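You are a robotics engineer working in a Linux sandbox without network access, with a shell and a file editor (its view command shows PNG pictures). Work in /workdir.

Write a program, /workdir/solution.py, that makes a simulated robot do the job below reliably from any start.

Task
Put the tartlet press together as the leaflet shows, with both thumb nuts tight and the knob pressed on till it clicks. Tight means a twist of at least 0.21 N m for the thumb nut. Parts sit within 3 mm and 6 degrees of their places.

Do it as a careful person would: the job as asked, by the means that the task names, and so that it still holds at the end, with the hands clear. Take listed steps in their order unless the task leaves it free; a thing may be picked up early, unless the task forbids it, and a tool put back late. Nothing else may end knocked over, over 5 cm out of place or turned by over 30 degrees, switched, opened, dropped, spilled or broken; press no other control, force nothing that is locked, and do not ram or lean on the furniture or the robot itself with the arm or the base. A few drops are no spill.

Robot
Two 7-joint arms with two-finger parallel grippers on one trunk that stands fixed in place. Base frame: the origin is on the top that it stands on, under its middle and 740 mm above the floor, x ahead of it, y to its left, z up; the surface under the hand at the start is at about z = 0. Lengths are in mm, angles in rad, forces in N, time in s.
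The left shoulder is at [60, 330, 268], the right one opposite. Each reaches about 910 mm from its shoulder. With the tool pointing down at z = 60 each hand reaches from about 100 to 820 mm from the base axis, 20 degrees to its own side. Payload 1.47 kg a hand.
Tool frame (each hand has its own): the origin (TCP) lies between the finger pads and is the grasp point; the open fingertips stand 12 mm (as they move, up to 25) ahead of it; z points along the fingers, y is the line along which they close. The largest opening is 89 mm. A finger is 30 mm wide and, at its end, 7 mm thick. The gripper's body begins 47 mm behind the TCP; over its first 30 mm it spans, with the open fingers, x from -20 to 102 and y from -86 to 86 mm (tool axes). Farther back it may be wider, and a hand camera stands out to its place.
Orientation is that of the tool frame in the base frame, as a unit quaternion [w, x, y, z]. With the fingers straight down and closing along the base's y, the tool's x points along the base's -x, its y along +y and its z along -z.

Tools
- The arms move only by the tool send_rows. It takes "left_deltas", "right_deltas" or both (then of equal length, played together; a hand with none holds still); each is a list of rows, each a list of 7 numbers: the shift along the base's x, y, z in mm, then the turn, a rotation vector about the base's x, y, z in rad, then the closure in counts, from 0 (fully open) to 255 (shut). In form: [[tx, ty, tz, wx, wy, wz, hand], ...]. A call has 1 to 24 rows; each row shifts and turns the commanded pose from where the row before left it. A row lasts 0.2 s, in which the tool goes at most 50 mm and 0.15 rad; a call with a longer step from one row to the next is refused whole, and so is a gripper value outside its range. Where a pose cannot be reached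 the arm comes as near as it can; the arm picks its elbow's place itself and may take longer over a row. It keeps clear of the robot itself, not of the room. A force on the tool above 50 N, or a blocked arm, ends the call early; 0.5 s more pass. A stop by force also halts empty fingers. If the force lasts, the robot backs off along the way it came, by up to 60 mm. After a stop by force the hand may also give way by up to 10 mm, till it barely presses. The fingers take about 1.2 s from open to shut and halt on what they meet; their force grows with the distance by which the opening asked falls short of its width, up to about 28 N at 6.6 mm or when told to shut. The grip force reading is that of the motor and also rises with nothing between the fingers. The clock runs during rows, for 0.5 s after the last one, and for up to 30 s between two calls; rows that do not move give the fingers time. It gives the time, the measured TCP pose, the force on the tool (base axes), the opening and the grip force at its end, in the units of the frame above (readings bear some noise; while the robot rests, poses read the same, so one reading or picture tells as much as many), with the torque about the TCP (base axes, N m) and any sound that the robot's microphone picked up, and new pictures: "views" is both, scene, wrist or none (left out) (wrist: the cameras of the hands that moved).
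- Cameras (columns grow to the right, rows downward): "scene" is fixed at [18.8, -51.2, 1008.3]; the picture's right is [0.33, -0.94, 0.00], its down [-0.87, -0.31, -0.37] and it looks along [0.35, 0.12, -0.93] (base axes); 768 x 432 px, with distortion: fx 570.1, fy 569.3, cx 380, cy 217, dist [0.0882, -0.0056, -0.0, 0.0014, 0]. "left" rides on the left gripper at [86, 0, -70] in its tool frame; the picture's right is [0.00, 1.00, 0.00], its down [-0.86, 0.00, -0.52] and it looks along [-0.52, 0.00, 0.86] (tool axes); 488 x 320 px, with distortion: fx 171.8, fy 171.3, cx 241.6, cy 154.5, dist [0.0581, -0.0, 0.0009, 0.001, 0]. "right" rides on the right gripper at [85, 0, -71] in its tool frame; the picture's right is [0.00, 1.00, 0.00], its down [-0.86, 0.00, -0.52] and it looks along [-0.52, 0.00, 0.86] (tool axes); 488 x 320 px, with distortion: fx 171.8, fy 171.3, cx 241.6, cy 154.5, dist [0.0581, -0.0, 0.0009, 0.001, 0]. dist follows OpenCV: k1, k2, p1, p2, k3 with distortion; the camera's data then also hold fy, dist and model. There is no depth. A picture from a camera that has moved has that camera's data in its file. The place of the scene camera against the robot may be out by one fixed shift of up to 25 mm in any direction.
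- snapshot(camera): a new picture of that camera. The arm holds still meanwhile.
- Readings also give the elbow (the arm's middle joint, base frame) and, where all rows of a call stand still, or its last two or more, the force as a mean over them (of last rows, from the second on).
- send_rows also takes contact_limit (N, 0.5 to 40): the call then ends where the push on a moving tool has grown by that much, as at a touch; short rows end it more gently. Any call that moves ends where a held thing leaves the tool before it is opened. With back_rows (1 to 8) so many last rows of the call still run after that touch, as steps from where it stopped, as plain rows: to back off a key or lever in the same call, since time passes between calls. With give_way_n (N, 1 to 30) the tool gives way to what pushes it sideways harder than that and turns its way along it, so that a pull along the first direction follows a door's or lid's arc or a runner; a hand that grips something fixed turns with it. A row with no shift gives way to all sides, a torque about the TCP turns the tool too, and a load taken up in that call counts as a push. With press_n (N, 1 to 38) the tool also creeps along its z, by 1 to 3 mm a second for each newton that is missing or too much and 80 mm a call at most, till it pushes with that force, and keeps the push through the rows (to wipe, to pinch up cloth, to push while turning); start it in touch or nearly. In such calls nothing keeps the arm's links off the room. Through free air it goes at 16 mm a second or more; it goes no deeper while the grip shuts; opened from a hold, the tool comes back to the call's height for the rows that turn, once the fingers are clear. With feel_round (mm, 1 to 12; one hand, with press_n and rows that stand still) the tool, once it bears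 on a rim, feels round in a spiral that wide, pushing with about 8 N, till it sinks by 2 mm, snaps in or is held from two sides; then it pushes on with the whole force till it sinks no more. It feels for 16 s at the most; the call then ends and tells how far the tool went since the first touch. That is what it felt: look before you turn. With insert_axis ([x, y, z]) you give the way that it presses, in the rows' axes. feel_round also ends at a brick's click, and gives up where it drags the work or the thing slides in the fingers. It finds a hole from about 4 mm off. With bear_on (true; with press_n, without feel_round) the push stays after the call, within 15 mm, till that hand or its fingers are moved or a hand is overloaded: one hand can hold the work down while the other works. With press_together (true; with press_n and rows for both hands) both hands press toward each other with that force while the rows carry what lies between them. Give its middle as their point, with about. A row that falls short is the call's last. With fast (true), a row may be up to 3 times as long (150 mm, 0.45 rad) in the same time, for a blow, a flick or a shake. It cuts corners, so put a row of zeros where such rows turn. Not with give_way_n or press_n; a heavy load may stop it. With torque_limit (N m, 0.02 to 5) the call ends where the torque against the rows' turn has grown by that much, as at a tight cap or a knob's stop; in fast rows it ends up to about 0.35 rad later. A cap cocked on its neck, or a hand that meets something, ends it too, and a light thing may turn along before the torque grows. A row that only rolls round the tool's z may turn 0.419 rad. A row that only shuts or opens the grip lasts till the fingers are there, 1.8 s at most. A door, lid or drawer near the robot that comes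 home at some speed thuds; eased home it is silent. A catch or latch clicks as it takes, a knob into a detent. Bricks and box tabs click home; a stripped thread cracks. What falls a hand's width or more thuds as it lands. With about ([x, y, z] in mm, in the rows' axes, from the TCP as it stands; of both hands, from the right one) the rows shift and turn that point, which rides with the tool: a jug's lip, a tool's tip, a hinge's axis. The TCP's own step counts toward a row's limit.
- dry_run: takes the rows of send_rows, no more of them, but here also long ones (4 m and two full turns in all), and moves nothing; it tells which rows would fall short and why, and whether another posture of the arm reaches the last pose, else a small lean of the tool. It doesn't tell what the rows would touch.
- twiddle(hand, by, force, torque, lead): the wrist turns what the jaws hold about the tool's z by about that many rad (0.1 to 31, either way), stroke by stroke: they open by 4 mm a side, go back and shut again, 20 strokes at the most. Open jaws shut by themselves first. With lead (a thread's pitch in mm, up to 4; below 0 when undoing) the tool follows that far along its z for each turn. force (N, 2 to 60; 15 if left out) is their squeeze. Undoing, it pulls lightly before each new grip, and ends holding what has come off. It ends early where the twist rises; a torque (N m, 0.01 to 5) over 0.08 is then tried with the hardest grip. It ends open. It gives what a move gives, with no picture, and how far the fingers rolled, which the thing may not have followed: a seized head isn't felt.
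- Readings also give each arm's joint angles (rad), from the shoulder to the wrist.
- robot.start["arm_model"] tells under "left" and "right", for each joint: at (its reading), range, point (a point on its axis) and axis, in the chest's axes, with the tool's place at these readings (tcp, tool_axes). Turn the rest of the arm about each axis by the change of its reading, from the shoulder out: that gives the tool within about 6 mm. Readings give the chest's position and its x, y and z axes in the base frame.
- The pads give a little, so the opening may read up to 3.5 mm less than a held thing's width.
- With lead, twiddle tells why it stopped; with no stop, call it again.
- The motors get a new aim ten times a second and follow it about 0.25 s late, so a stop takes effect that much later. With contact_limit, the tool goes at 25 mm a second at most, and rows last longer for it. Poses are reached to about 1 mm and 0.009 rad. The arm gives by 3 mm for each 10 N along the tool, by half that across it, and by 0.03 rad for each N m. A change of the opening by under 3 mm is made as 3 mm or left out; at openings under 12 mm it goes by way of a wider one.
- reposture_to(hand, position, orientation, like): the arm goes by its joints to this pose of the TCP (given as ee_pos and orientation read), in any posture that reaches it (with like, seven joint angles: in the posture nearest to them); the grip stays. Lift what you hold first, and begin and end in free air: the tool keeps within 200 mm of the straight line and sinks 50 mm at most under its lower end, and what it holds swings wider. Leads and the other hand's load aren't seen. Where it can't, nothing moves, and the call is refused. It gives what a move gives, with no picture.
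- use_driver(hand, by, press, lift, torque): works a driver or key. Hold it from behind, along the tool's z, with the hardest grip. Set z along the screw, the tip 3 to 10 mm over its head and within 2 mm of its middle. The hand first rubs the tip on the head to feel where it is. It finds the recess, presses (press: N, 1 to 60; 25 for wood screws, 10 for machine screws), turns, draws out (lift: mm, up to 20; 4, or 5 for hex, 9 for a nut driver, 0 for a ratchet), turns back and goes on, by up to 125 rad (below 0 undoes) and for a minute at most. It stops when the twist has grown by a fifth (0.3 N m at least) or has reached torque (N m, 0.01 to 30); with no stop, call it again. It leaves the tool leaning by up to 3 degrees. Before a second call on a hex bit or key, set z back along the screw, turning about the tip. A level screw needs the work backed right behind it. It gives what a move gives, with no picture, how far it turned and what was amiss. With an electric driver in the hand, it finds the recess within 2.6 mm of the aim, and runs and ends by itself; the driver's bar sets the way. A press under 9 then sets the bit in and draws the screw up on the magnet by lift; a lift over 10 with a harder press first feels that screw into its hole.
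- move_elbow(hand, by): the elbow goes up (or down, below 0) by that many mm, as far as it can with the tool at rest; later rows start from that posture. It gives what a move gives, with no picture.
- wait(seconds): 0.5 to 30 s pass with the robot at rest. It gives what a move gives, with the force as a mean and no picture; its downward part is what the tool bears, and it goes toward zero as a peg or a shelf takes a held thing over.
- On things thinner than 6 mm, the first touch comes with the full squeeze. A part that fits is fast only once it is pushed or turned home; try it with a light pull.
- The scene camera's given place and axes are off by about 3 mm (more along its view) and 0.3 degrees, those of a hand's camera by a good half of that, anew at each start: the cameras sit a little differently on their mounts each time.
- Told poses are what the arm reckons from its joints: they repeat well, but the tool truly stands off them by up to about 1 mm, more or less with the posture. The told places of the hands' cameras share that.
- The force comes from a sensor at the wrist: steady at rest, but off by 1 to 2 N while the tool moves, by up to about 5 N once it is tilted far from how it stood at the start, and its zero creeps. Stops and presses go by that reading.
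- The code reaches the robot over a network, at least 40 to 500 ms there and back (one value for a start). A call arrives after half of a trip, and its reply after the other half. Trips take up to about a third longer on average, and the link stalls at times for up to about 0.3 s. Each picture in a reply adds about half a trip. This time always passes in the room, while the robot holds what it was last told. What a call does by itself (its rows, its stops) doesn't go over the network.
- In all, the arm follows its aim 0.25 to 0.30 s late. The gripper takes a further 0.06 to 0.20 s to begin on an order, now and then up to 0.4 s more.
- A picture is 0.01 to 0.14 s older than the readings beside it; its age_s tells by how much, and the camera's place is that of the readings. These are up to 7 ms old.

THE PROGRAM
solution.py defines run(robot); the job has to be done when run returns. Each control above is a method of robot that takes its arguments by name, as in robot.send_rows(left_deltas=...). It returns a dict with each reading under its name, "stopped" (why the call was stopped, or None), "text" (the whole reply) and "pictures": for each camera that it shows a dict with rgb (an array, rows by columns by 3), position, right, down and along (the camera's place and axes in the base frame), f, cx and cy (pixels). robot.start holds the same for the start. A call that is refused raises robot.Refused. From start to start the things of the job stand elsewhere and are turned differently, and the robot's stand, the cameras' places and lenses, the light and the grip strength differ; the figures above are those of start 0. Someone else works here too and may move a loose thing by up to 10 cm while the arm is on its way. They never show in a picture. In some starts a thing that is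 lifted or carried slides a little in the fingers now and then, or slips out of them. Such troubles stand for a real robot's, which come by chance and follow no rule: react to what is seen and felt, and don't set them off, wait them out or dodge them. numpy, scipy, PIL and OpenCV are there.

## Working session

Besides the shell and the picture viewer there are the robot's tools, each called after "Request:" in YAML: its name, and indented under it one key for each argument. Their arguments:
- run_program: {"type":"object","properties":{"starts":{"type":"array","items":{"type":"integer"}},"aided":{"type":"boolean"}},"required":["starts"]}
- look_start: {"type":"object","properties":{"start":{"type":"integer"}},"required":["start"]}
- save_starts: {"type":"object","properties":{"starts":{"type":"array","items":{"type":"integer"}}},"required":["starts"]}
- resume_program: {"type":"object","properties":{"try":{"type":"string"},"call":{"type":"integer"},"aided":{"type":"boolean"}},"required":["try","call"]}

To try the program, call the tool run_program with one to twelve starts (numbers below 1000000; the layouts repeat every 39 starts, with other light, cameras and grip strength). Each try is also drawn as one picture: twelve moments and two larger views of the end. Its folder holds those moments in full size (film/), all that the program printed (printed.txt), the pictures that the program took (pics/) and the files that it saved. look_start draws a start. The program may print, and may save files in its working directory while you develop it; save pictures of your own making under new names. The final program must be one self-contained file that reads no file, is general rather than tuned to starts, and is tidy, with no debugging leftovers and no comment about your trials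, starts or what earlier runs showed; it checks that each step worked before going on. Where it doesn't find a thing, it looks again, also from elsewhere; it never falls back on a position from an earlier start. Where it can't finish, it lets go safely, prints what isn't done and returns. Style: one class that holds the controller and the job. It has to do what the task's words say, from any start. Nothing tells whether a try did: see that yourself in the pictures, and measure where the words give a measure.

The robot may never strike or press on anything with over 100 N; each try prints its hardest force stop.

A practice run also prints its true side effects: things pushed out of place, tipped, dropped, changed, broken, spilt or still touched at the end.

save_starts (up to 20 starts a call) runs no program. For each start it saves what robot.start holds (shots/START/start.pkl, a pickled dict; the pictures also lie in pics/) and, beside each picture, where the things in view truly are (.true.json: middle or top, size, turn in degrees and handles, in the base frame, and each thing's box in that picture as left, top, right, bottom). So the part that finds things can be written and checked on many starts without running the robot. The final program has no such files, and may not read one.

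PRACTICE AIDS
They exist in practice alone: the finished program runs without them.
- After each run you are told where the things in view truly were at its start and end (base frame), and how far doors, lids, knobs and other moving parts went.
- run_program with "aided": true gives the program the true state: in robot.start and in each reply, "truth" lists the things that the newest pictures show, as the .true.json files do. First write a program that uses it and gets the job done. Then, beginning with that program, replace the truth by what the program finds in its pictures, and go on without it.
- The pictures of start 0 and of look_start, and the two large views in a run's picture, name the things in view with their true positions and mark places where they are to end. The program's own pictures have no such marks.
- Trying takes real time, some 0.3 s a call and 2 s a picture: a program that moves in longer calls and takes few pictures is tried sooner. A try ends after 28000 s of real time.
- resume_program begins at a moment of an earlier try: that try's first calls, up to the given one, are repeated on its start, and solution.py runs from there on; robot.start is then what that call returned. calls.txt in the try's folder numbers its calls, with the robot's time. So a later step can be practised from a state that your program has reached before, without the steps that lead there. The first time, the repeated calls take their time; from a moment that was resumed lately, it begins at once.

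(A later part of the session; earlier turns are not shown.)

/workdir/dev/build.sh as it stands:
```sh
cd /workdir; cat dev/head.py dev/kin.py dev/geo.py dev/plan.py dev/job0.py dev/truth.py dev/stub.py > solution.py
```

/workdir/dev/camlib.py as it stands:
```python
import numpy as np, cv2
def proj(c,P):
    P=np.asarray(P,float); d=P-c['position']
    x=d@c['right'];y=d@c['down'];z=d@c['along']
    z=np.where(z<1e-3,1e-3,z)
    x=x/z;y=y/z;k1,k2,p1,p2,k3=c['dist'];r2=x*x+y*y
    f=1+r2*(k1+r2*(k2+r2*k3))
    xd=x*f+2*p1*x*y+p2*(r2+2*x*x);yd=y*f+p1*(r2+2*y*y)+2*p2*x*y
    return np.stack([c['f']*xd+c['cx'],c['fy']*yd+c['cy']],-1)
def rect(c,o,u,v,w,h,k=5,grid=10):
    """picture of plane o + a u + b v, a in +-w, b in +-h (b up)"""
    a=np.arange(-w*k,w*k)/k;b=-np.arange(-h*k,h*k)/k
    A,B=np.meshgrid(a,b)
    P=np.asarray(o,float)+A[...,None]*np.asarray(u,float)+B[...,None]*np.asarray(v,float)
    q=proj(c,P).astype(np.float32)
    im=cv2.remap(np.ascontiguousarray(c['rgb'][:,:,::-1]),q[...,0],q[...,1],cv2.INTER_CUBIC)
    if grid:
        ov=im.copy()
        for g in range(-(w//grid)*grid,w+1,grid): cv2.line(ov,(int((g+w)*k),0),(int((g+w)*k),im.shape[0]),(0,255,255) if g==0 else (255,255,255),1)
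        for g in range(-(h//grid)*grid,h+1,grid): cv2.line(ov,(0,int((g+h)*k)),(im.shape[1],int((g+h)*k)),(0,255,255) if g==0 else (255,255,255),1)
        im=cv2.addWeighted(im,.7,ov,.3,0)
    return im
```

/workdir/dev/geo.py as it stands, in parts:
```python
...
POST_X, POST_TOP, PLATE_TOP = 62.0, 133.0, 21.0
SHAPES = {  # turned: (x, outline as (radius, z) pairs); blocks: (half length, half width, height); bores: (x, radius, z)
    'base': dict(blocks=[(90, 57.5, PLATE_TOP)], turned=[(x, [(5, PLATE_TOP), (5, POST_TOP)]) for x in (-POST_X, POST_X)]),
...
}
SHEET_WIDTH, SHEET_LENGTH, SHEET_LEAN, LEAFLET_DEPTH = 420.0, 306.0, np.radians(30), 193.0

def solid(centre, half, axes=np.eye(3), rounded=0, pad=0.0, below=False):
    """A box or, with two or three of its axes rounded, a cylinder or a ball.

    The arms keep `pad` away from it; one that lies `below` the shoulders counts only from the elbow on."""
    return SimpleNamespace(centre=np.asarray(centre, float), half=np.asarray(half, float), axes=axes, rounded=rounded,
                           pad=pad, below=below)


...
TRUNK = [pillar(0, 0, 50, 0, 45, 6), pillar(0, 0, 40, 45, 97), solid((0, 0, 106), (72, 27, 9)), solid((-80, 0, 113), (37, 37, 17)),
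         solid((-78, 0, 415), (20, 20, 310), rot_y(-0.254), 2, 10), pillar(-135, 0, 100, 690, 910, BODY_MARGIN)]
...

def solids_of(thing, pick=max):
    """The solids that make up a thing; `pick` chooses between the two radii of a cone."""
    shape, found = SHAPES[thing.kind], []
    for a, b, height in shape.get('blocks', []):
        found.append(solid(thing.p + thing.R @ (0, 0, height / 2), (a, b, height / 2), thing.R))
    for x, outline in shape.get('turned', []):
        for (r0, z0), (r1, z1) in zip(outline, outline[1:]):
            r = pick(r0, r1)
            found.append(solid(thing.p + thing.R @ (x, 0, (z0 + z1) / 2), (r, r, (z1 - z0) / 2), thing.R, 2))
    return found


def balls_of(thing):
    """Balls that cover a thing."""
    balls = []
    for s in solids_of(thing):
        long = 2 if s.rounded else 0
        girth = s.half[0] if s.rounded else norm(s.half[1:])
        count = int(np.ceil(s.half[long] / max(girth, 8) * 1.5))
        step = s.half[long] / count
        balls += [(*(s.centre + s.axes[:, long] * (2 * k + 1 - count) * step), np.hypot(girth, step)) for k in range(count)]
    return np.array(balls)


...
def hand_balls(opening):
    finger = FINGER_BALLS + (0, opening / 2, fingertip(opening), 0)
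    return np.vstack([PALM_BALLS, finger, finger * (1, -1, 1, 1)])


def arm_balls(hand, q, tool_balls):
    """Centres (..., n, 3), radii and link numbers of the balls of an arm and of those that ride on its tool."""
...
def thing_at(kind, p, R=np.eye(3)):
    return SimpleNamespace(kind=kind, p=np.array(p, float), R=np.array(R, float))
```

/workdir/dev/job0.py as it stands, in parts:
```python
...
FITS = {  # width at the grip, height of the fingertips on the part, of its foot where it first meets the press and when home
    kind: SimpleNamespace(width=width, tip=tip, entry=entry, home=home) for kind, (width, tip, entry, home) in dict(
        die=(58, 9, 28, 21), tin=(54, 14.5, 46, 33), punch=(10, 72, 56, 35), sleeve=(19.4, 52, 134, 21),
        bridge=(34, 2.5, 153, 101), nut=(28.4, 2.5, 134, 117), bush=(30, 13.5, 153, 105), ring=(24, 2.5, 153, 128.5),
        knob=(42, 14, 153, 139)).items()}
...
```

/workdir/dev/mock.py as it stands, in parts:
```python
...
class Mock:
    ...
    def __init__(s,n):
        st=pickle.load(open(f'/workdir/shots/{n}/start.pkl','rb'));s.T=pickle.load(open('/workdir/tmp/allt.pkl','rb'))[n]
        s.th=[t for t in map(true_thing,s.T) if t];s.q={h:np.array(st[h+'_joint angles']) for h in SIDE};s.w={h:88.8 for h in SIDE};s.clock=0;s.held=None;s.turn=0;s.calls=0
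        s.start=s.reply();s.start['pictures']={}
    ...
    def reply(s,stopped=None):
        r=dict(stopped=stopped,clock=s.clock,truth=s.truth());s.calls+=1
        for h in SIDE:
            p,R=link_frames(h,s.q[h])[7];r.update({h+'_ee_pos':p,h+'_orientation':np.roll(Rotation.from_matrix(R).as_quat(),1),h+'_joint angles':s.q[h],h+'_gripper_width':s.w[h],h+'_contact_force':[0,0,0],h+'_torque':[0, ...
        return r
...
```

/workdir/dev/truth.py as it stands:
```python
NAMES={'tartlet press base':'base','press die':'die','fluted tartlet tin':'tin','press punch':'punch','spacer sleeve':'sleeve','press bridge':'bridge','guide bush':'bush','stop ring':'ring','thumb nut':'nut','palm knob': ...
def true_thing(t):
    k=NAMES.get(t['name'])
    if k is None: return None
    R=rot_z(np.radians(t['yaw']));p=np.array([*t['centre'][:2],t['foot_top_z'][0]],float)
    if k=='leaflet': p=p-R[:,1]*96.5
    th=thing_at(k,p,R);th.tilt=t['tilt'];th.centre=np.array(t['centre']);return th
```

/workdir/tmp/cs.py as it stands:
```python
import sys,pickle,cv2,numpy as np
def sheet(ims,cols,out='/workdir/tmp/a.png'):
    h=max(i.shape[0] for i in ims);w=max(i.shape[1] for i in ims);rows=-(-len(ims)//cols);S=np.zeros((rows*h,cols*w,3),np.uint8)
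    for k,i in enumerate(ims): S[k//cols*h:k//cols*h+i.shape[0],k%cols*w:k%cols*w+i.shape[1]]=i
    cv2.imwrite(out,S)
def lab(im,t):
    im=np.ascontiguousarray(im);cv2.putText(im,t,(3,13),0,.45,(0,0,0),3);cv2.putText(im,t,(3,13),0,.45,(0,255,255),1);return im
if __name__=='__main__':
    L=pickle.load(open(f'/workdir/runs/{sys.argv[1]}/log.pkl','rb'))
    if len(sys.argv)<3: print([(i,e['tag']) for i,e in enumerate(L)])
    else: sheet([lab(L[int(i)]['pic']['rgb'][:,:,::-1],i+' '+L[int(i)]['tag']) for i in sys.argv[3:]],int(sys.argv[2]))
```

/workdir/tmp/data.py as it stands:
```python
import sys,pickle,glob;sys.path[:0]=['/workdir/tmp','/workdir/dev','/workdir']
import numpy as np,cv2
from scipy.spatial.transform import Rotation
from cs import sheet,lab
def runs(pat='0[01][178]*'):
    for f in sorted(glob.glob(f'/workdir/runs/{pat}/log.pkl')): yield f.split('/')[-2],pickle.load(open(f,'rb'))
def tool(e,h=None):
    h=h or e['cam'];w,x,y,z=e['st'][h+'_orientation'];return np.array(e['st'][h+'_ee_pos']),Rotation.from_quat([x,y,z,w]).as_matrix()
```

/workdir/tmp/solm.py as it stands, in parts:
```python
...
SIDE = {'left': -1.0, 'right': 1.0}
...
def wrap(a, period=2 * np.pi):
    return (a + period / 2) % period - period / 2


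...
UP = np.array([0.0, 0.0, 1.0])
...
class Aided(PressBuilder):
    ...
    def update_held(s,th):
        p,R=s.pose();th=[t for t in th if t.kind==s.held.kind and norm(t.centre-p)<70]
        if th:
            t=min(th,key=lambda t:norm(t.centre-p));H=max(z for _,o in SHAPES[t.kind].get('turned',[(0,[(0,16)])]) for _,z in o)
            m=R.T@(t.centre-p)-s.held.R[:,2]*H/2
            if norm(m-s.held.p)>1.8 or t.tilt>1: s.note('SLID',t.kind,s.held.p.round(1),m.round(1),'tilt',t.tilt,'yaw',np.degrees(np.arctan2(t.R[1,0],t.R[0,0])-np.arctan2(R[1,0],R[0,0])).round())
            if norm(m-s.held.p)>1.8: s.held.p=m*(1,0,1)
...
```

View /workdir/tmp/a.png

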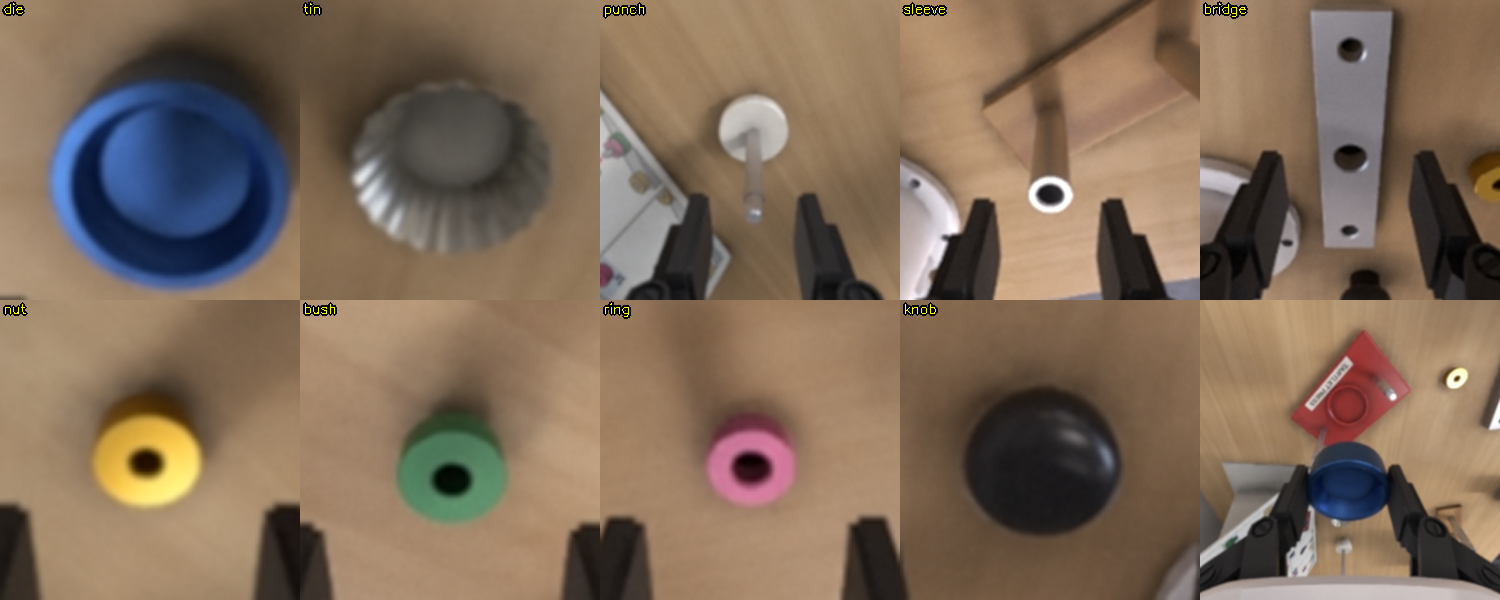

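```bash
cd /workdir/tmp; cat > d4.py <<'E'
from data import *
from solm import *
from camlib import proj,rect
T=pickle.load(open('allt.pkl','rb'));ims=[]
for k,w in(('knob',35),('punch',70),('bush',35),('tin',35),('rack',70)):
    C=[]
    for n in(7,13,14,8,19,28,37):
        st=pickle.load(open(f'/workdir/shots/{n}/start.pkl','rb'));c=st['pictures']['scene']
        for t in map(true_thing,st['truth']):
            if t and t.kind==k: C.append((norm(c['position']-t.p)*(1+(c['position'][2]/norm(c['position']-t.p))**2*2),n,c,t))
    C.sort(key=lambda a:a[0])
    for _,n,c,t in C[:2]:
        d=t.centre-c['position'];d/=norm(d);u=np.cross(d,UP);u/=norm(u);v=np.cross(u,d)
        ims.append(lab(cv2.resize(rect(c,t.centre,u,v,w+15,w+15,k=4,grid=10),(300,300),interpolation=cv2.INTER_AREA),f'{k} {n} el{np.degrees(-np.arcsin(d[2])):.0f}'))
sheet(ims[::2]+ims[1::2],5)
E
python d4.py
```

```text
Traceback (most recent call last):
  File "/workdir/tmp/d4.py", line 9, in <module>
    for t in map(true_thing,st['truth']):
                            ~~^^^^^^^^^
KeyError: 'truth'
```

View /workdir/tmp/a.png

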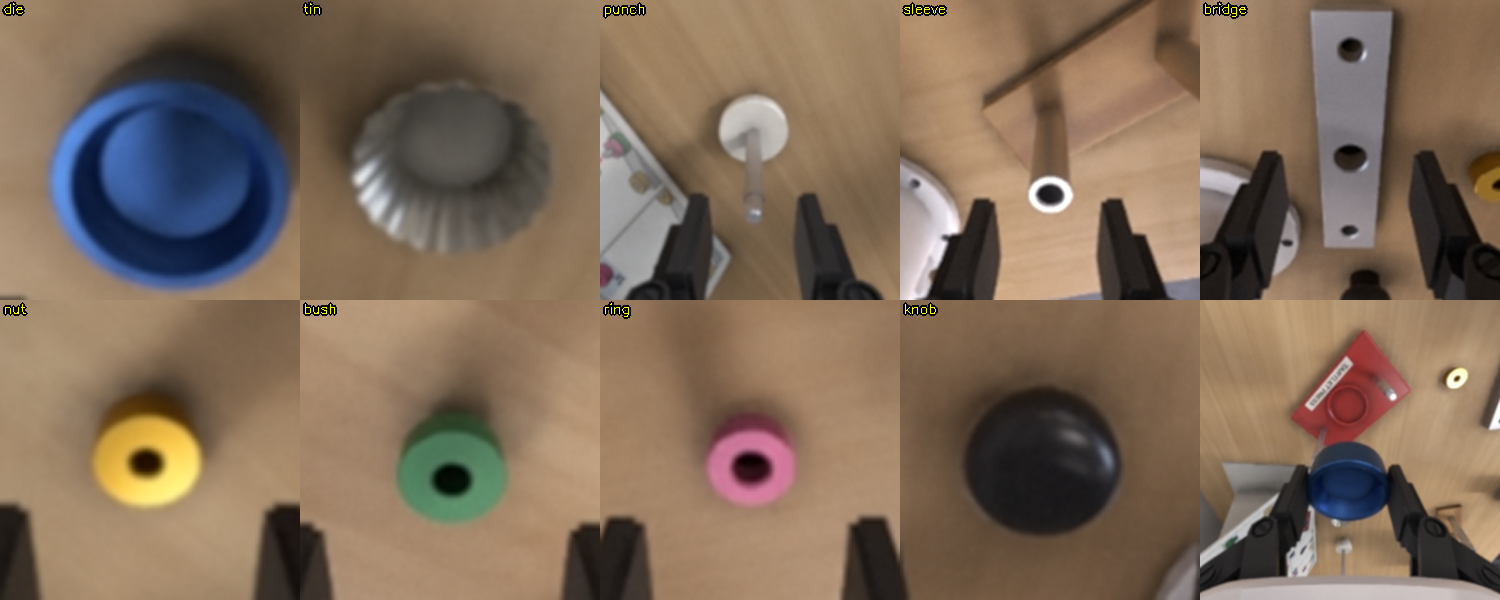

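```bash
cd /workdir/tmp; sed -i "s/st\['truth'\]/T[n]/; s/for n in(7,13,14,8,19,28,37)/for n in(7,13)/" d4.py; python d4.py && echo ok
```

```text
ok
```

View /workdir/tmp/a.png

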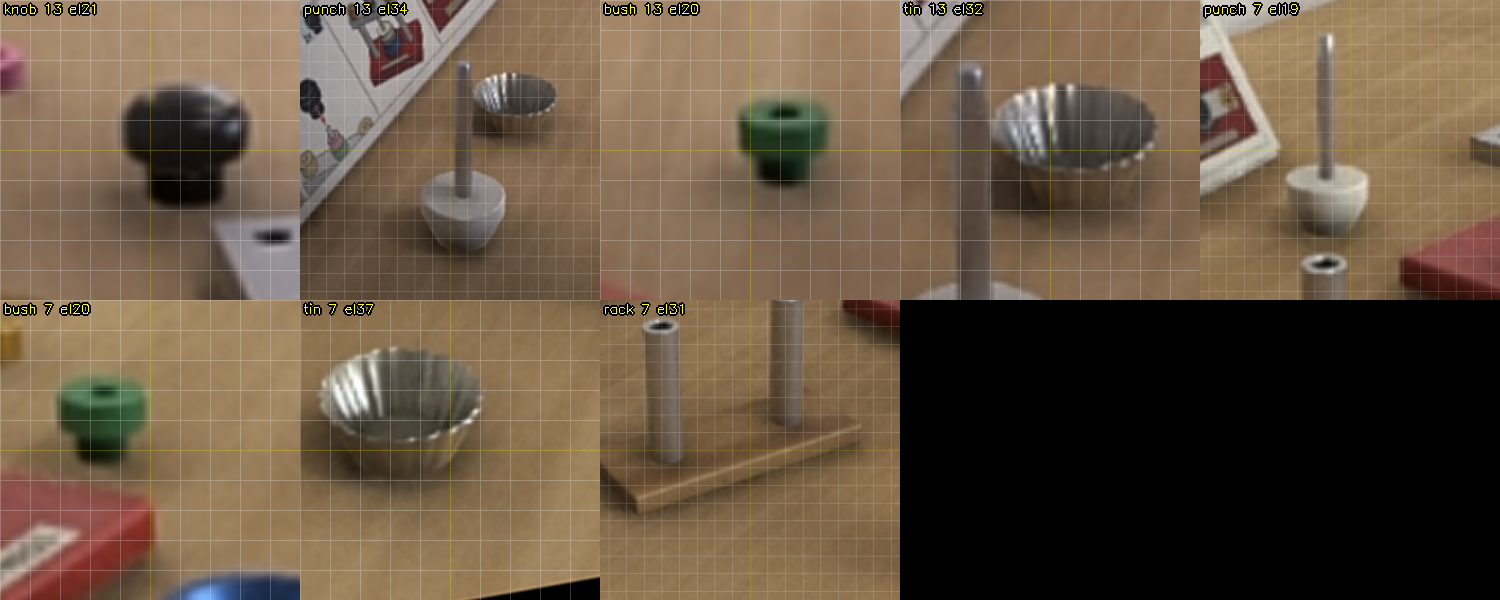

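```bash
cd /workdir; python - <<'E'
g='dev/geo.py'
s=open(g).read()
a=s.index("SHAPES = {");b=s.index("SHEET_WIDTH, ")
s=s[:a]+'''CIRCLE = np.c_[np.cos(np.arange(32) * np.pi / 16), np.sin(np.arange(32) * np.pi / 16)]


def turned(*outline, x=0.0):
    """A round piece; its outline, in (radius, z) pairs, runs up the outside and down the inside."""
    return SimpleNamespace(at=np.array([x, 0.0]), plan=CIRCLE, outline=np.array(outline, float))


def tube(inner, outer, height):
    return turned((inner, 0), (outer, 0), (outer, height), (inner, height), (inner, 0))


def block(a, b, low, high, y=0.0):
    """A square piece with the half length a and the half width b."""
    return SimpleNamespace(at=np.array([0.0, y]), plan=np.array([(a, b), (-a, b), (-a, -b), (a, -b)]),
                           outline=np.array([(0, low), (1, low), (1, high), (0, high)], float))


SHAPES = dict(
    base=[block(90, 57.5, 0, PLATE_TOP), turned((35, PLATE_TOP), (35, 27), (30, 27), (30, PLATE_TOP)),
          *(turned((5, PLATE_TOP), (5, POST_TOP), (0, POST_TOP), x=x) for x in (-POST_X, POST_X))],
    rack=[block(75, 30, 0, 12)],
    die=[turned((0, 0), (29, 0), (29, 24), (24, 24), (17, 12), (0, 12))],
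    tin=[turned((0, 0), (17, 0), (26.6, 22), (16, 1), (0, 1))],
    punch=[turned((0, 0), (15, 0), (24, 20), (24, 28), (5, 28), (5, 114), (3, 117), (0, 117))],
    sleeve=[tube(6, 9.7, 80)],
    bridge=[block(79, 17, 0, 16), *(turned((r + 1, 16), (r, 16), (r, 0), (r + 1, 0), x=x)
                                    for x, r in ((-POST_X, 5.8), (0, 9.5), (POST_X, 5.8)))],
    nut=[tube(5, 14.2, 14)],
    bush=[turned((5.8, 0), (9, 0), (9, 12), (15, 12), (15, 24), (5.8, 24), (5.8, 0))],
    ring=[tube(5.5, 12, 10.5)],
    knob=[turned((5, 0), (12, 0), (12, 13), (17, 16), (20, 19.5), (21, 23), (20, 26.5), (16.5, 30.5), (10, 33.8), (0, 35))],
    fingers=[block(15, 3.5, -20, 12.1, y) for y in (-47.9, 47.9)])
'''+s[b:]
a=s.index("def solids_of");b=s.index("def balls_of")
s=s[:a]+'''def solids_of(thing, slim=False):
    """Boxes and cylinders that hold a thing or, if slim, lie just within it."""
    found = []
    for piece in SHAPES[thing.kind]:
        for a, b in zip(piece.outline, piece.outline[1:]):
            cuts = np.linspace(a, b, 2 + int(abs(b[0] - a[0]) / 3) * slim) if b[1] > a[1] else []
            for (r0, z0), (r1, z1) in zip(cuts, cuts[1:]):
                half = np.r_[(min if slim else max)(r0, r1) * piece.plan.max(0), (z1 - z0) / 2] - 0.4 * slim
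                found.append(solid(thing.p + thing.R @ (*piece.at, (z0 + z1) / 2), half, thing.R, 2 * (piece.plan is CIRCLE)))
    return found


'''+s[b:]
open(g,'w').write(s)
s=open('dev/stub.py').read()
s=s.replace("H=max(z for _,o in SHAPES[t.kind].get('turned',[(0,[(0,16)])]) for _,z in o)","H=SHAPES[t.kind][0].outline[:,1].max()")
open('dev/stub.py','w').write(s)
E
cat > dev/see.py <<'E'


# Pictures

def view_of(picture, shift):
    """A picture made ready for use, with its camera moved by `shift`.

    Its colours are logarithms (red over green, blue over green, green) less those of the wooden table;
    its edges are the products of its gradients, at twice its size."""
    rgb = picture['rgb'].astype(np.float32)
    soft = cv2.GaussianBlur(rgb, (0, 0), 0.7)
    colour = np.log(soft + 6) @ np.float32([(1, 0, 0), (-1, -1, 1), (0, 1, 0)])
    warmth = colour[..., 0] - colour[..., 1]
    wooden = (warmth > 0.27) & (warmth < 0.75) & (colour[..., 2] > 4) & (colour[..., 0] < 0.35)
    opposed = cv2.resize(soft, None, fx=2, fy=2, interpolation=cv2.INTER_CUBIC) @ np.float32([(0.3, 1.5, 0), (0.4, -1.5, -1.5), (0.3, 0, 1.5)])
    light = cv2.resize(cv2.GaussianBlur(rgb.max(-1), (0, 0), 8) + 30, None, fx=2, fy=2)[..., None]
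    across, down = (cv2.Sobel(opposed, -1, *order, scale=0.25) / light for order in ((1, 0), (0, 1)))
    matrix = np.array([(picture['f'], 0, picture['cx']), (0, picture['fy'], picture['cy']), (0, 0, 1)])
    axes, dist = np.array([picture['right'], picture['down'], picture['along']], float), np.array(picture['dist'], float)
    pixels = np.float32(np.indices(warmth.shape)[::-1]).reshape(2, -1).T
    rays = np.c_[cv2.undistortPoints(pixels[:, None], matrix, dist)[:, 0], np.ones(len(pixels))] @ axes
    return SimpleNamespace(eye=np.array(picture['position']) + shift, axes=axes, matrix=matrix, dist=dist,
                           rays=np.float32(rays).reshape(rgb.shape), colour=colour - np.median(colour[wooden | ~wooden.any()], 0),
                           edges=np.stack([(a * b).sum(-1) for a, b in ((across, across), (across, down), (down, down))], -1))


def project(view, points):
    """Pixels of points; those behind the camera come out far off the picture."""
    x, y, z = np.moveaxis((points - view.eye) @ view.axes.T, -1, 0)
    z = np.maximum(z, 0.2 * np.hypot(x, y) + 1e-6)
    x, y, (k1, k2, p1, p2, _) = x / z, y / z, view.dist
    r = x * x + y * y
    grown = 1 + r * k1 + np.minimum(r, 4) ** 2 * k2
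    bent = np.stack([x * grown + 2 * p1 * x * y + p2 * (r + 2 * x * x), y * grown + 2 * p2 * x * y + p1 * (r + 2 * y * y)], -1)
    return bent * np.diag(view.matrix)[:2] + view.matrix[:2, 2]


def sample(image, pixels):
    """The image at pixels of shape (rows, columns, 2); zero off its edge."""
    return cv2.remap(image, np.float32(pixels), None, cv2.INTER_LINEAR)


def hidden(solids, eye, points):
    """Whether one of the solids lies between the eye and each point."""
    lines, blocked = points.reshape(-1, 3) - eye, np.zeros(points.shape[:-1], bool)
    lengths = (lines * lines).sum(1)
    for s in solids:
        middle, k = s.centre - eye, s.rounded
        along = np.maximum(lines @ middle, 0)
        near = np.flatnonzero(middle @ middle - along * along / lengths < s.half @ s.half)
        start, way = -middle @ s.axes, lines[near] @ s.axes + 1e-9
        mid, reach = -start / way, s.half / np.abs(way)
        if k:
            square = (way[:, :k] ** 2).sum(1, keepdims=True)
            mid[:, :k] = -(way[:, :k] @ start[:k])[:, None] / square
            reach[:, :k] = np.sqrt(np.maximum(mid[:, :1] ** 2 - (start[:k] @ start[:k] - s.half[0] ** 2) / square, 0))
        blocked.flat[near] |= np.maximum((mid - reach).max(1), 0) < np.minimum((mid + reach).min(1), 1)
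    return blocked


def edges_of(thing, eye, spacing):
    """Short stretches (n, 2, 3) of the creases and outlines of a thing that face the eye."""
    eye, stretches = (eye - thing.p) @ thing.R, []
    for piece in SHAPES[thing.kind]:
        radius, height = piece.outline.T[:, :, None, None]
        here = np.concatenate([radius * piece.plan + piece.at, height + 0 * piece.plan[:, :1]], -1)
        beside, slope = np.roll(here, -1, 1), np.diff(piece.outline, axis=0)
        normal = np.cross((beside - here)[:-1] + (beside - here)[1:], here[1:] - here[:-1])
        front = (normal * (eye - here[:-1])).sum(-1) > 0
        sharp = np.abs(wrap(np.diff(np.arctan2(slope[:, 1], slope[:, 0]))))[:, None] > 1
        rim = (front[:-1] != front[1:]) | (front[1:] & sharp)
        side = (front != np.roll(front, 1, 1)) | (front & (slope[:, 1:] > 0) & (piece.plan is not CIRCLE))
        for a, b in (*zip(here[1:-1][rim], beside[1:-1][rim]), *zip(here[:-1][side], here[1:][side])):
            cuts = a + np.linspace(0, 1, int(norm(b - a) / spacing) + 2)[:, None] * (b - a)
            stretches.append(np.stack([cuts[:-1], cuts[1:]], 1))
    return thing.p + np.concatenate(stretches) @ thing.R.T


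def edges_in(view, thing):
    """The edge points of a thing that show in a view, their normals and lengths there, and the share of them all that they are."""
    ends = edges_of(thing, view.eye, norm(thing.p - view.eye) / 50)
    ends = ends[~hidden(solids_of(thing, slim=True), view.eye, ends.mean(1))]
    points, pixels = ends.mean(1), project(view, ends)
    way = pixels[:, 1] - pixels[:, 0]
    length = norm(way, axis=1)
    shown = ((pixels > 2) & (pixels < np.array(view.colour.shape[1::-1]) - 3)).all((1, 2)) & (length > 1e-3)
    shown[shown] = ~hidden(view.blockers, view.eye, points[shown] + 0.004 * (view.eye - points[shown]))
    return points[shown], way[shown, ::-1] * (1, -1) / length[shown, None], length[shown], shown.mean()


def displaced(thing, motion):
    return thing_at(thing.kind, thing.p + motion[:3], Rotation.from_rotvec(motion[3:]).as_matrix() @ thing.R)


def align(views, thing, motions, stiffness=0.02):
    """Moves a thing till its edges lie on those of the views; gives it and how strong its edges are there (0 to 1).

    Each of the motions, a shift and a turn, is the most that it may be moved that way."""
    motions, spent, span = np.array(motions, float), 0, np.ones(len(motions))
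    for _ in range(3):
        seen = [(view, *edges_in(view, thing)[:3]) for view in views]
        seen = [(view, project(view, points), points, normal, length) for view, points, normal, length in seen if len(points) > 5]
        if not seen:
            return thing, 0.0
        flows = [np.array([project(view, points + 0.05 * (m[:3] + np.cross(m[3:], points - thing.p))) - pixels for m in motions]) * 20
                 for view, pixels, points, _, _ in seen]
        counts = np.clip(np.max([norm(flow, axis=2).mean(1) for flow in flows], 0) * span, 4, (40, 22, 9, 4)[len(motions) - 1])
        trials = np.stack(np.meshgrid(*(np.linspace(-s, s, 2 * int(c) + 1) for s, c in zip(span, counts))), -1).reshape(-1, len(span))
        score = 0
        for (view, pixels, _, normal, length), flow in zip(seen, flows):
            products = sample(view.edges, np.tensordot(np.float32(2 * trials), np.float32(flow), 1) + np.float32(2 * pixels + 0.5))
            weights = np.float32(np.c_[normal[:, 0] ** 2, 2 * normal.prod(1), normal[:, 1] ** 2])
            strength = np.sqrt(np.abs(np.einsum('knc,nc->kn', products, weights)))
            score = score + (strength / (strength + 0.06)) @ length
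        score /= sum(length.sum() for *_, length in seen)
        best = np.argmax(score - stiffness * ((spent + trials) ** 2).sum(1))
        thing, spent, span = displaced(thing, trials[best] @ motions), spent + trials[best], 1.3 * span / counts
    return thing, score[best]
E
sed -i 's#dev/plan.py dev/job0.py#dev/plan.py dev/see.py dev/job0.py#' dev/build.sh; sh dev/build.sh; cp solution.py tmp/solm.py
cat >> tmp/data.py <<'E'
from solm import *
def robot_solids(e):
    S=list(TRUNK)
    for h in SIDE:
        c,r,l=arm_balls(h,np.array(e['st'][h+'_joint angles']),hand_balls(e['st'][h+'_gripper_width']))
        S+=[solid(a,(b,b,b),rounded=3) for a,b in zip(c,r)]
    return [s for s in S if norm(s.centre-e['pic']['position'])>s.half.min()+22]
def draw(e,view,things,k=4,crop=None,col=(0,255,0)):
    im=cv2.resize(e['pic']['rgb'][:,:,::-1],None,fx=k,fy=k,interpolation=cv2.INTER_CUBIC);Q=[]
    for t in things:
        P=edges_in(view,t)[0];q=(project(view,P)+.5)*k;Q.append(q)
        for a in q: cv2.circle(im,(int(a[0]),int(a[1])),1,col,-1)
    if crop:
        q=np.vstack(Q);m=((q.min(0)+q.max(0))/2).astype(int) if len(q) else np.array([244*k,160*k]);w=max(crop,int(np.ptp(q,axis=0).max()*.6)) if len(q) else crop
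        im=cv2.copyMakeBorder(im,w,w,w,w,0)[m[1]:m[1]+2*w,m[0]:m[0]+2*w];im=cv2.resize(im,(2*crop,2*crop),interpolation=cv2.INTER_AREA)
    return im
def fingers(e):
    v=view_of(e['pic'],0);v.blockers=[];p,R=tool(e)
    t,q=align([v],thing_at('fingers',p,R),np.c_[R.T*6,np.zeros((3,3))]);return v,t,R.T@(p-t.p),q
E
cd tmp; cat > d5.py <<'E'
from data import *
import time
ims=[]
for name,L in runs():
    out=[]
    for h in SIDE:
        E=[e for e in L if e['cam']==h and e['st'][h+'_gripper_width']>88.5 and e['tag'] in('start','survey')];r=[]
        for e in E:
            t0=time.time();v,t,d,q=fingers(e);r.append(np.r_[d,q])
        if len(ims)<4: ims.append(draw(e,v,[t],5)[800:1300,650:1750])
        r=np.array(r);out+=[len(r),np.median(r,0).round(2),r.std(0).round(2)[:3]]
    print(name,*out)
print(time.time()-t0);sheet([cv2.resize(i,None,fx=.7,fy=.7) for i in ims],2)
E
python d5.py
```

```text
007_start0 5 [-3.68  0.81 -0.6   0.54] [1.   0.87 0.16] 3 [-3.01  1.4   3.95  0.53] [0.39 0.48 0.16]
007_start22 5 [-4.64  1.48  4.52  0.55] [0.54 0.91 0.13] 3 [ 0.33 -0.74  2.15  0.55] [0.75 0.28 0.16]
007_start4 5 [-0.94  0.22  1.71  0.54] [0.56 0.53 0.18] 3 [-2.07 -0.67  3.71  0.55] [0.58 0.46 0.12]
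008_start12 4 [ 1.37 -0.52 -1.8   0.55] [0.47 0.45 0.55] 4 [-1.47 -0.85  3.4   0.54] [0.49 0.45 0.21]
008_start14 4 [-3.52 -0.33  2.52  0.54] [0.44 0.61 0.26] 4 [-0.51  0.93 -0.07  0.54] [0.47 0.51 0.29]
008_start18 4 [-0.54 -1.34  1.19  0.53] [0.92 0.58 0.42] 4 [0.35 1.26 0.7  0.52] [0.48 0.86 0.19]
008_start2 4 [-1.67  0.04  1.08  0.54] [1.14 0.79 0.42] 4 [-2.18  0.62 -1.08  0.57] [0.62 1.   0.24]
008_start21 4 [-1.94 -2.19  3.    0.57] [0.54 0.58 0.25] 4 [-0.08  1.15  2.67  0.55] [0.95 0.7  0.22]
008_start26 4 [-1.45  0.23  3.19  0.53] [0.82 0.49 0.32] 4 [-1.84  0.78  3.6   0.53] [0.95 0.28 0.22]
008_start27 4 [-1.08  0.37  1.62  0.55] [0.49 0.9  0.51] 4 [-0.81 -0.25  1.19  0.55] [0.31 0.31 0.36]
008_start29 4 [-2.1  -0.04  4.68  0.55] [1.18 0.78 0.74] 4 [ 2.14 -0.34 -1.85  0.57] [1.02 0.56 0.22]
008_start31 4 [-3.39 -1.19  3.07  0.55] [0.73 0.77 0.49] 4 [-1.41  0.81  2.89  0.55] [0.15 0.6  0.4 ]
008_start36 4 [-1.55  1.59  2.    0.52] [0.48 0.99 0.14] 3 [-1.3   0.67  3.85  0.52] [0.59 0.53 0.19]
008_start7 4 [-2.82 -0.    5.04  0.53] [0.54 1.   0.79] 4 [-0.98  1.12  2.52  0.53] [0.64 0.86 0.35]
008_start9 4 [0.68 0.7  1.45 0.52] [0.55 0.89 0.3 ] 3 [-1.97  0.   -0.6   0.54] [0.74 0.68 0.24]
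011_start13 4 [-1.2  -0.15  2.38  0.51] [0.59 0.79 0.38] 4 [-1.24  1.3   3.82  0.52] [0.68 0.6  0.13]
011_start17 4 [0.51 0.44 1.04 0.55] [0.95 1.04 0.28] 4 [-3.43  1.74  4.63  0.52] [0.56 1.07 0.86]
011_start18 4 [-0.39 -1.63  1.3   0.53] [0.93 0.64 0.43] 4 [0.34 1.3  0.74 0.52] [0.35 0.79 0.3 ]
011_start2 4 [-1.54 -0.22  1.11  0.54] [1.18 0.6  0.4 ] 4 [-2.27  0.48 -1.04  0.57] [0.76 0.92 0.42]
011_start21 4 [-1.89 -2.08  2.82  0.57] [0.71 0.8  0.25] 4 [0.18 0.97 2.81 0.56] [0.83 0.7  0.46]
011_start26 4 [-1.41  0.26  3.05  0.53] [0.83 0.32 0.25] 4 [-1.85  0.51  3.64  0.53] [1.16 0.46 0.46]
011_start29 4 [-2.18 -0.11  5.11  0.55] [0.84 0.67 0.72] 4 [ 2.03 -0.44 -1.92  0.57] [0.98 0.72 0.2 ]
011_start30 4 [-0.35  0.56  2.56  0.54] [0.86 0.62 0.24] 4 [-2.45 -0.04  0.04  0.54] [0.64 0.61 0.12]
011_start36 4 [-1.49  1.59  1.79  0.52] [0.42 0.81 0.15] 3 [-1.3   0.67  3.85  0.52] [0.84 0.58 0.22]
011_start8 4 [-0.74  2.   -0.89  0.54] [0.82 1.   0.22] 3 [ 0.33 -0.36 -0.95  0.52] [0.19 0.39 0.47]
0.11674833297729492
```

View /workdir/tmp/a.png

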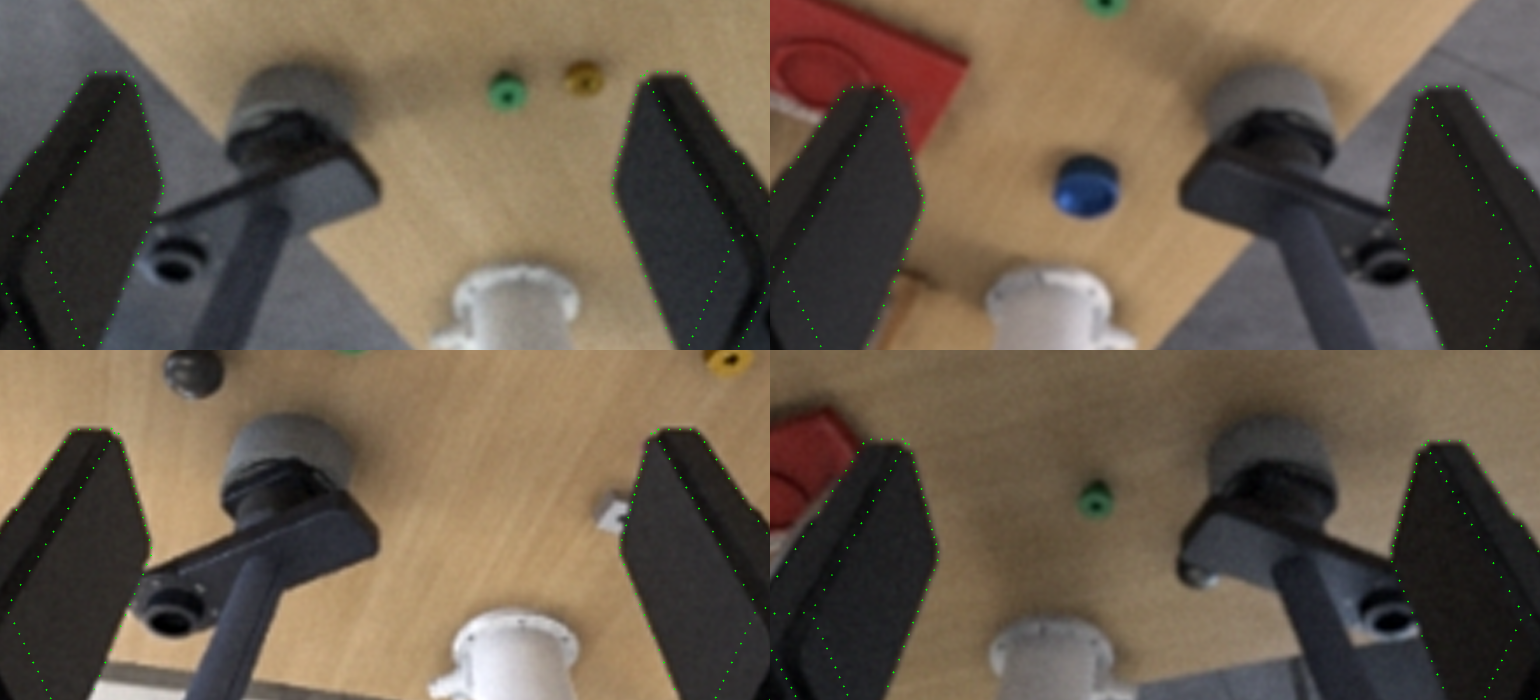

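```bash
cd /workdir/tmp; cat > d5.py <<'E'
from data import *
np.set_printoptions(suppress=True,linewidth=200)
for name,L in runs('011_start[12]7'):
    for h in ('left',):
        for e in [e for e in L if e['cam']==h][:14]:
            p,R=tool(e);c=e['pic'];A=R.T@np.array([c['right'],c['down'],c['along']]).T
            print(e['tag'][:10].ljust(10),(R.T@(c['position']-p)).round(2),A[:,2].round(4),A[:,0].round(4),c['age_s'],fingers(e)[2].round(2) if e['st'][h+'_gripper_width']>88 else '',np.arctan2(R[1,0],R[0,0]).round(1))
print(c['position'],c['along'],c['f'],e['st']['left_orientation'])
E
python d5.py
```

```text
start      [ 85.86   1.   -70.37] [-0.5164  0.0004  0.8563] [ 0.0006  1.     -0.0001] 0.047 [-0.94 -0.59  1.26] 3.1
survey     [ 84.47  -1.11 -70.6 ] [-0.5162 -0.0004  0.8565] [-0.0014  1.0001 -0.0005] 0.018 [1.6  1.62 1.4 ] 0.5
survey     [ 85.46  -0.93 -70.01] [-0.5187 -0.0005  0.855 ] [0.0001 1.     0.0006] 0.017 [0.94 1.4  0.81] 1.1
survey     [ 86.06   0.86 -69.82] [-0.5172  0.0002  0.8559] [ 0.0002  1.     -0.0001] 0.037 [ 0.09 -0.52  0.74] 2.9
pick die   [ 85.9   -0.88 -70.32] [-0.5171  0.0004  0.856 ] [0.0013 1.     0.0003] 0.022  1.6
pick die   [ 86.2   -0.76 -70.15] [-0.5172  0.0004  0.856 ] [0.0012 1.     0.0002] 0.045  1.6
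pick die   [ 86.1   -1.16 -70.11] [-0.5171  0.0006  0.856 ] [ 0.0011  1.     -0.0002] 0.048  1.6
held die   [ 86.2   -1.06 -70.21] [-0.5172  0.0002  0.8559] [0.0011 1.     0.0003] 0.043  1.6
press die  [ 83.69   0.38 -70.13] [-0.518   0.0016  0.8553] [ 0.0023  1.     -0.0004] 0.047  -1.3
press die  [ 83.82   0.94 -69.97] [-0.5172  0.0006  0.856 ] [ 0.0008  1.     -0.0002] 0.05  -1.3
fitted die [ 84.13  -0.03 -69.86] [-0.5174  0.0015  0.8558] [ 0.0017  1.     -0.0008] 0.031  -1.3
pick punch [ 83.98  -0.81 -70.21] [-0.5167  0.      0.8561] [0.0005 1.     0.0004] 0.046  -0.0
pick punch [ 83.82  -0.38 -70.44] [-0.5146 -0.003   0.8575] [-0.0009  1.      0.003 ] 0.019  0.0
pick punch [ 84.1   -0.89 -70.1 ] [-0.5173 -0.0003  0.8559] [0.0013 1.     0.0013] 0.021  0.0
[359.2 458.7 167.4] [-0.5173 -0.0024 -0.8559] 171.8 [0.001, 1.0, 0.001, 0.0]
```

```bash
cd /workdir; python - <<'E'
def sub(f,a,b,n=1):
    s=open(f).read();assert s.count(a)>=1,(f,a);open(f,'w').write(s.replace(a,b,n))
f='dev/see.py'
sub(f,"def view_of(picture, shift):","def view_of(picture, eye):")
sub(f,"with its camera moved by `shift`.","taken from the point `eye`.")
sub(f,"eye=np.array(picture['position']) + shift,","eye=eye,")
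s=open('tmp/data.py').read()
s=s[:s.index("def fingers(e)")]+'''MOUNT=np.array([85,0,-70.])
def mkview(e,mount=MOUNT):
    p,R=tool(e);v=view_of(e['pic'],p+R@mount);v.blockers=[];return v
def mount_of(L,h):
    r=[]
    for e in L:
        if e['cam']==h and e['st'][h+'_gripper_width']>88.5 and e['tag'] in('start','survey'):
            p,R=tool(e);t,q=align([mkview(e)],thing_at('fingers',p,R),np.c_[R.T*8,np.zeros((3,3))]);r.append(MOUNT+R.T@(p-t.p))
    return np.median(r,0),np.std(r,0)
'''
open('tmp/data.py','w').write(s)
E
sh dev/build.sh; cp solution.py tmp/solm.py; cd tmp; cat > d5.py <<'E'
from data import *
M={}
for name,L in runs():
    M[name]={h:mount_of(L,h) for h in SIDE};print(name,*[a.round(1) for h in SIDE for a in M[name][h]])
pickle.dump({n:{h:m[h][0] for h in m} for n,m in M.items()},open('mounts.pkl','wb'))
A=np.array([m[h][0] for m in M.values() for h in SIDE]);print(A.mean(0),A.std(0))
E
python d5.py | tail -14
```

```text
008_start36 [ 82.9   1.5 -68.5] [0.2 0.1 0.2] [ 83.    0.4 -66.2] [0.4 0.2 0.2]
008_start7 [ 81.7   0.4 -65. ] [0.2 0.2 0.2] [ 83.2   1.2 -67.9] [0.5 0.  0.3]
008_start9 [ 85.7   1.5 -68.8] [0.2 0.3 0.2] [ 84.    0.7 -70.8] [0.  0.1 0.1]
011_start13 [ 84.2  -0.  -68. ] [0.4 0.1 0.2] [ 83.6   1.3 -66.5] [0.2 0.2 0.2]
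011_start17 [ 86.1   0.4 -69.2] [0.6 0.1 0.1] [ 81.2   1.5 -64.5] [0.4 0.2 0.2]
011_start18 [ 85.4  -1.6 -69.1] [0.5 0.1 0.1] [ 85.4   1.1 -69.3] [0.5 0.3 0.2]
011_start2 [ 84.1  -0.4 -69. ] [0.3 0.1 0.1] [ 82.4  -0.1 -71. ] [0.3 0.2 0.2]
011_start21 [ 83.1  -2.1 -67.8] [0.4 0.2 0.3] [ 84.9   1.2 -67.7] [0.6 0.1 0.3]
011_start26 [ 83.7   0.7 -66.8] [0.2 0.1 0.3] [ 83.2   0.8 -66.7] [0.4 0.1 0.2]
011_start29 [ 82.7  -0.2 -65.3] [0.3 0.2 0.2] [ 87.2  -0.1 -72.2] [0.5 0.3 0.2]
011_start30 [ 84.1   0.1 -67.9] [0.2 0.2 0.2] [ 82.5   0.  -70.4] [0.4 0.1 0.3]
011_start36 [ 83.    1.6 -68.8] [0.1 0.1 0.3] [ 83.1   0.5 -66.1] [0.3 0.3 0.1]
011_start8 [ 84.5   1.1 -71.2] [0.1 0.1 0.2] [ 84.9  -1.1 -71.3] [0.3 0.1 0.3]
[ 83.74358333   0.22225    -68.34673889] [1.4448907  0.94916083 1.93398181]
```

```bash
cd /workdir/tmp; cat >> data.py <<'E'
MOUNTS=pickle.load(open('/workdir/tmp/mounts.pkl','rb'))
def scene(name,e,bias=0):
    v=mkview(e,MOUNTS[name][e['cam']]+bias);th=[t for t in map(true_thing,e['truth']) if t];return v,th
def blockers(e,th,t): return robot_solids(e)+[s for u in th if u is not t and u.kind!='leaflet' for s in solids_of(u)]
def flat(kind,r,a=.15): return [(r,0,0,0,0,0),(0,r,0,0,0,0)]+[(0,0,0,0,0,a)]*(kind in('base','bridge','rack'))
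E
cat > d6.py <<'E'
from data import *
import collections
rng=np.random.default_rng(0);D=collections.defaultdict(list);bias=np.array(eval(sys.argv[1]))
for name,L in runs(sys.argv[2]):
    for e in L:
        if not e['tag'].startswith('pick'): continue
        k=e['tag'].split()[1];p,R=tool(e)
        if R[2,2]>-.99: continue
        v,th=scene(name,e,bias);c=[t for t in th if t.kind==k]
        if not c: continue
        t=min(c,key=lambda t:norm(t.p-p));d=(p-t.p)[2]-FITS[k].tip-22;v.blockers=blockers(e,th,t)
        f,q=align([v],displaced(t,np.r_[rng.uniform(-5,5,2),0,0,0,rng.uniform(-.08,.08)]),flat(k,9))
        D[k,2 if d>60 else int(d>30)].append(np.r_[(R.T@(f.p-t.p))[:2],np.degrees(np.arctan2(*(t.R.T@f.R)[[1,0],0]))*(k=='bridge'),q,edges_in(v,f)[3]])
for k in sorted(D):
    r=np.array(D[k]);print(k,len(r),'mean',r[:,:3].mean(0).round(1),'sd',r[:,:3].std(0).round(1),'max',abs(r[:,:2]).max().round(1),'q',r[:,3].min().round(2),np.median(r[:,3]).round(2),'vis',r[:,4].min().round(2))
E
time python d6.py "(0,0,0)" '0[01][18]*'
```

```text
('bridge', 0) 17 mean [-0.3  0.  -0.2] sd [0.6 0.4 0.3] max 1.5 q 0.57 0.63 vis 1.0
('bridge', 1) 18 mean [-0.2 -0.2 -0.1] sd [1.  0.6 0.3] max 3.5 q 0.57 0.71 vis 0.81
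('bridge', 2) 19 mean [ 0.1 -0.2 -0.2] sd [0.6 0.6 0.3] max 1.4 q 0.71 0.77 vis 1.0
('bush', 0) 13 mean [1.2 0.1 0. ] sd [0.4 0.4 0. ] max 2.1 q 0.64 0.67 vis 1.0
('bush', 1) 13 mean [0.8 0.1 0. ] sd [0.6 0.4 0. ] max 2.0 q 0.7 0.72 vis 1.0
('bush', 2) 13 mean [-0.  -0.4  0. ] sd [0.7 0.3 0. ] max 1.4 q 0.73 0.76 vis 1.0
('die', 0) 26 mean [1.2 0.1 0. ] sd [0.5 0.4 0. ] max 2.6 q 0.59 0.64 vis 1.0
('die', 1) 30 mean [0.1 0.  0. ] sd [2.2 2.  0. ] max 9.2 q 0.34 0.69 vis 1.0
('die', 2) 51 mean [0.1 0.  0. ] sd [0.7 0.5 0. ] max 2.0 q 0.67 0.72 vis 1.0
('knob', 0) 11 mean [ 1.  -0.2  0. ] sd [1.1 0.6 0. ] max 2.1 q 0.63 0.65 vis 1.0
('knob', 1) 11 mean [ 0.2 -0.4  0. ] sd [0.5 0.9 0. ] max 1.9 q 0.69 0.71 vis 1.0
('knob', 2) 11 mean [-0.2 -0.6  0. ] sd [0.5 0.9 0. ] max 2.3 q 0.71 0.74 vis 1.0
('nut', 0) 32 mean [1.3 0.1 0. ] sd [0.5 0.6 0. ] max 2.5 q 0.65 0.71 vis 1.0
('nut', 1) 33 mean [0.7 0.2 0. ] sd [0.9 1.1 0. ] max 5.3 q 0.61 0.69 vis 1.0
('nut', 2) 34 mean [ 0.3 -0.1  0. ] sd [0.8 0.9 0. ] max 3.4 q 0.61 0.69 vis 0.59
('punch', 0) 19 mean [-0.3 -0.   0. ] sd [0.5 0.5 0. ] max 1.6 q 0.55 0.6 vis 1.0
('punch', 1) 19 mean [ 0.  -0.1  0. ] sd [0.7 0.5 0. ] max 1.7 q 0.58 0.63 vis 1.0
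('punch', 2) 19 mean [ 0.  -0.3  0. ] sd [0.7 0.5 0. ] max 1.5 q 0.62 0.7 vis 1.0
('ring', 0) 12 mean [1.1 0.1 0. ] sd [0.5 0.6 0. ] max 2.2 q 0.67 0.69 vis 1.0
('ring', 1) 12 mean [0.5 0.  0. ] sd [0.6 0.7 0. ] max 1.5 q 0.72 0.74 vis 1.0
('ring', 2) 12 mean [-0.1 -0.5  0. ] sd [0.8 0.7 0. ] max 2.2 q 0.75 0.77 vis 1.0
('sleeve', 0) 35 mean [1.8 0.1 0. ] sd [0.6 0.4 0. ] max 3.7 q 0.56 0.59 vis 1.0
('sleeve', 1) 35 mean [ 1.1 -0.1  0. ] sd [0.5 0.5 0. ] max 2.0 q 0.5 0.6 vis 1.0
('sleeve', 2) 35 mean [ 0.3 -0.5  0. ] sd [0.7 0.7 0. ] max 2.4 q 0.57 0.64 vis 1.0
('tin', 0) 18 mean [ 1.6 -0.1  0. ] sd [0.4 0.5 0. ] max 2.5 q 0.55 0.62 vis 1.0
('tin', 1) 19 mean [1.  0.3 0. ] sd [1.7 1.7 0. ] max 7.1 q 0.57 0.62 vis 0.91
('tin', 2) 20 mean [ 0.1 -0.3  0. ] sd [1. 1. 0.] max 2.9 q 0.57 0.61 vis 1.0
real	1m8.602s
user	2m8.350s
sys	0m1.133s
```

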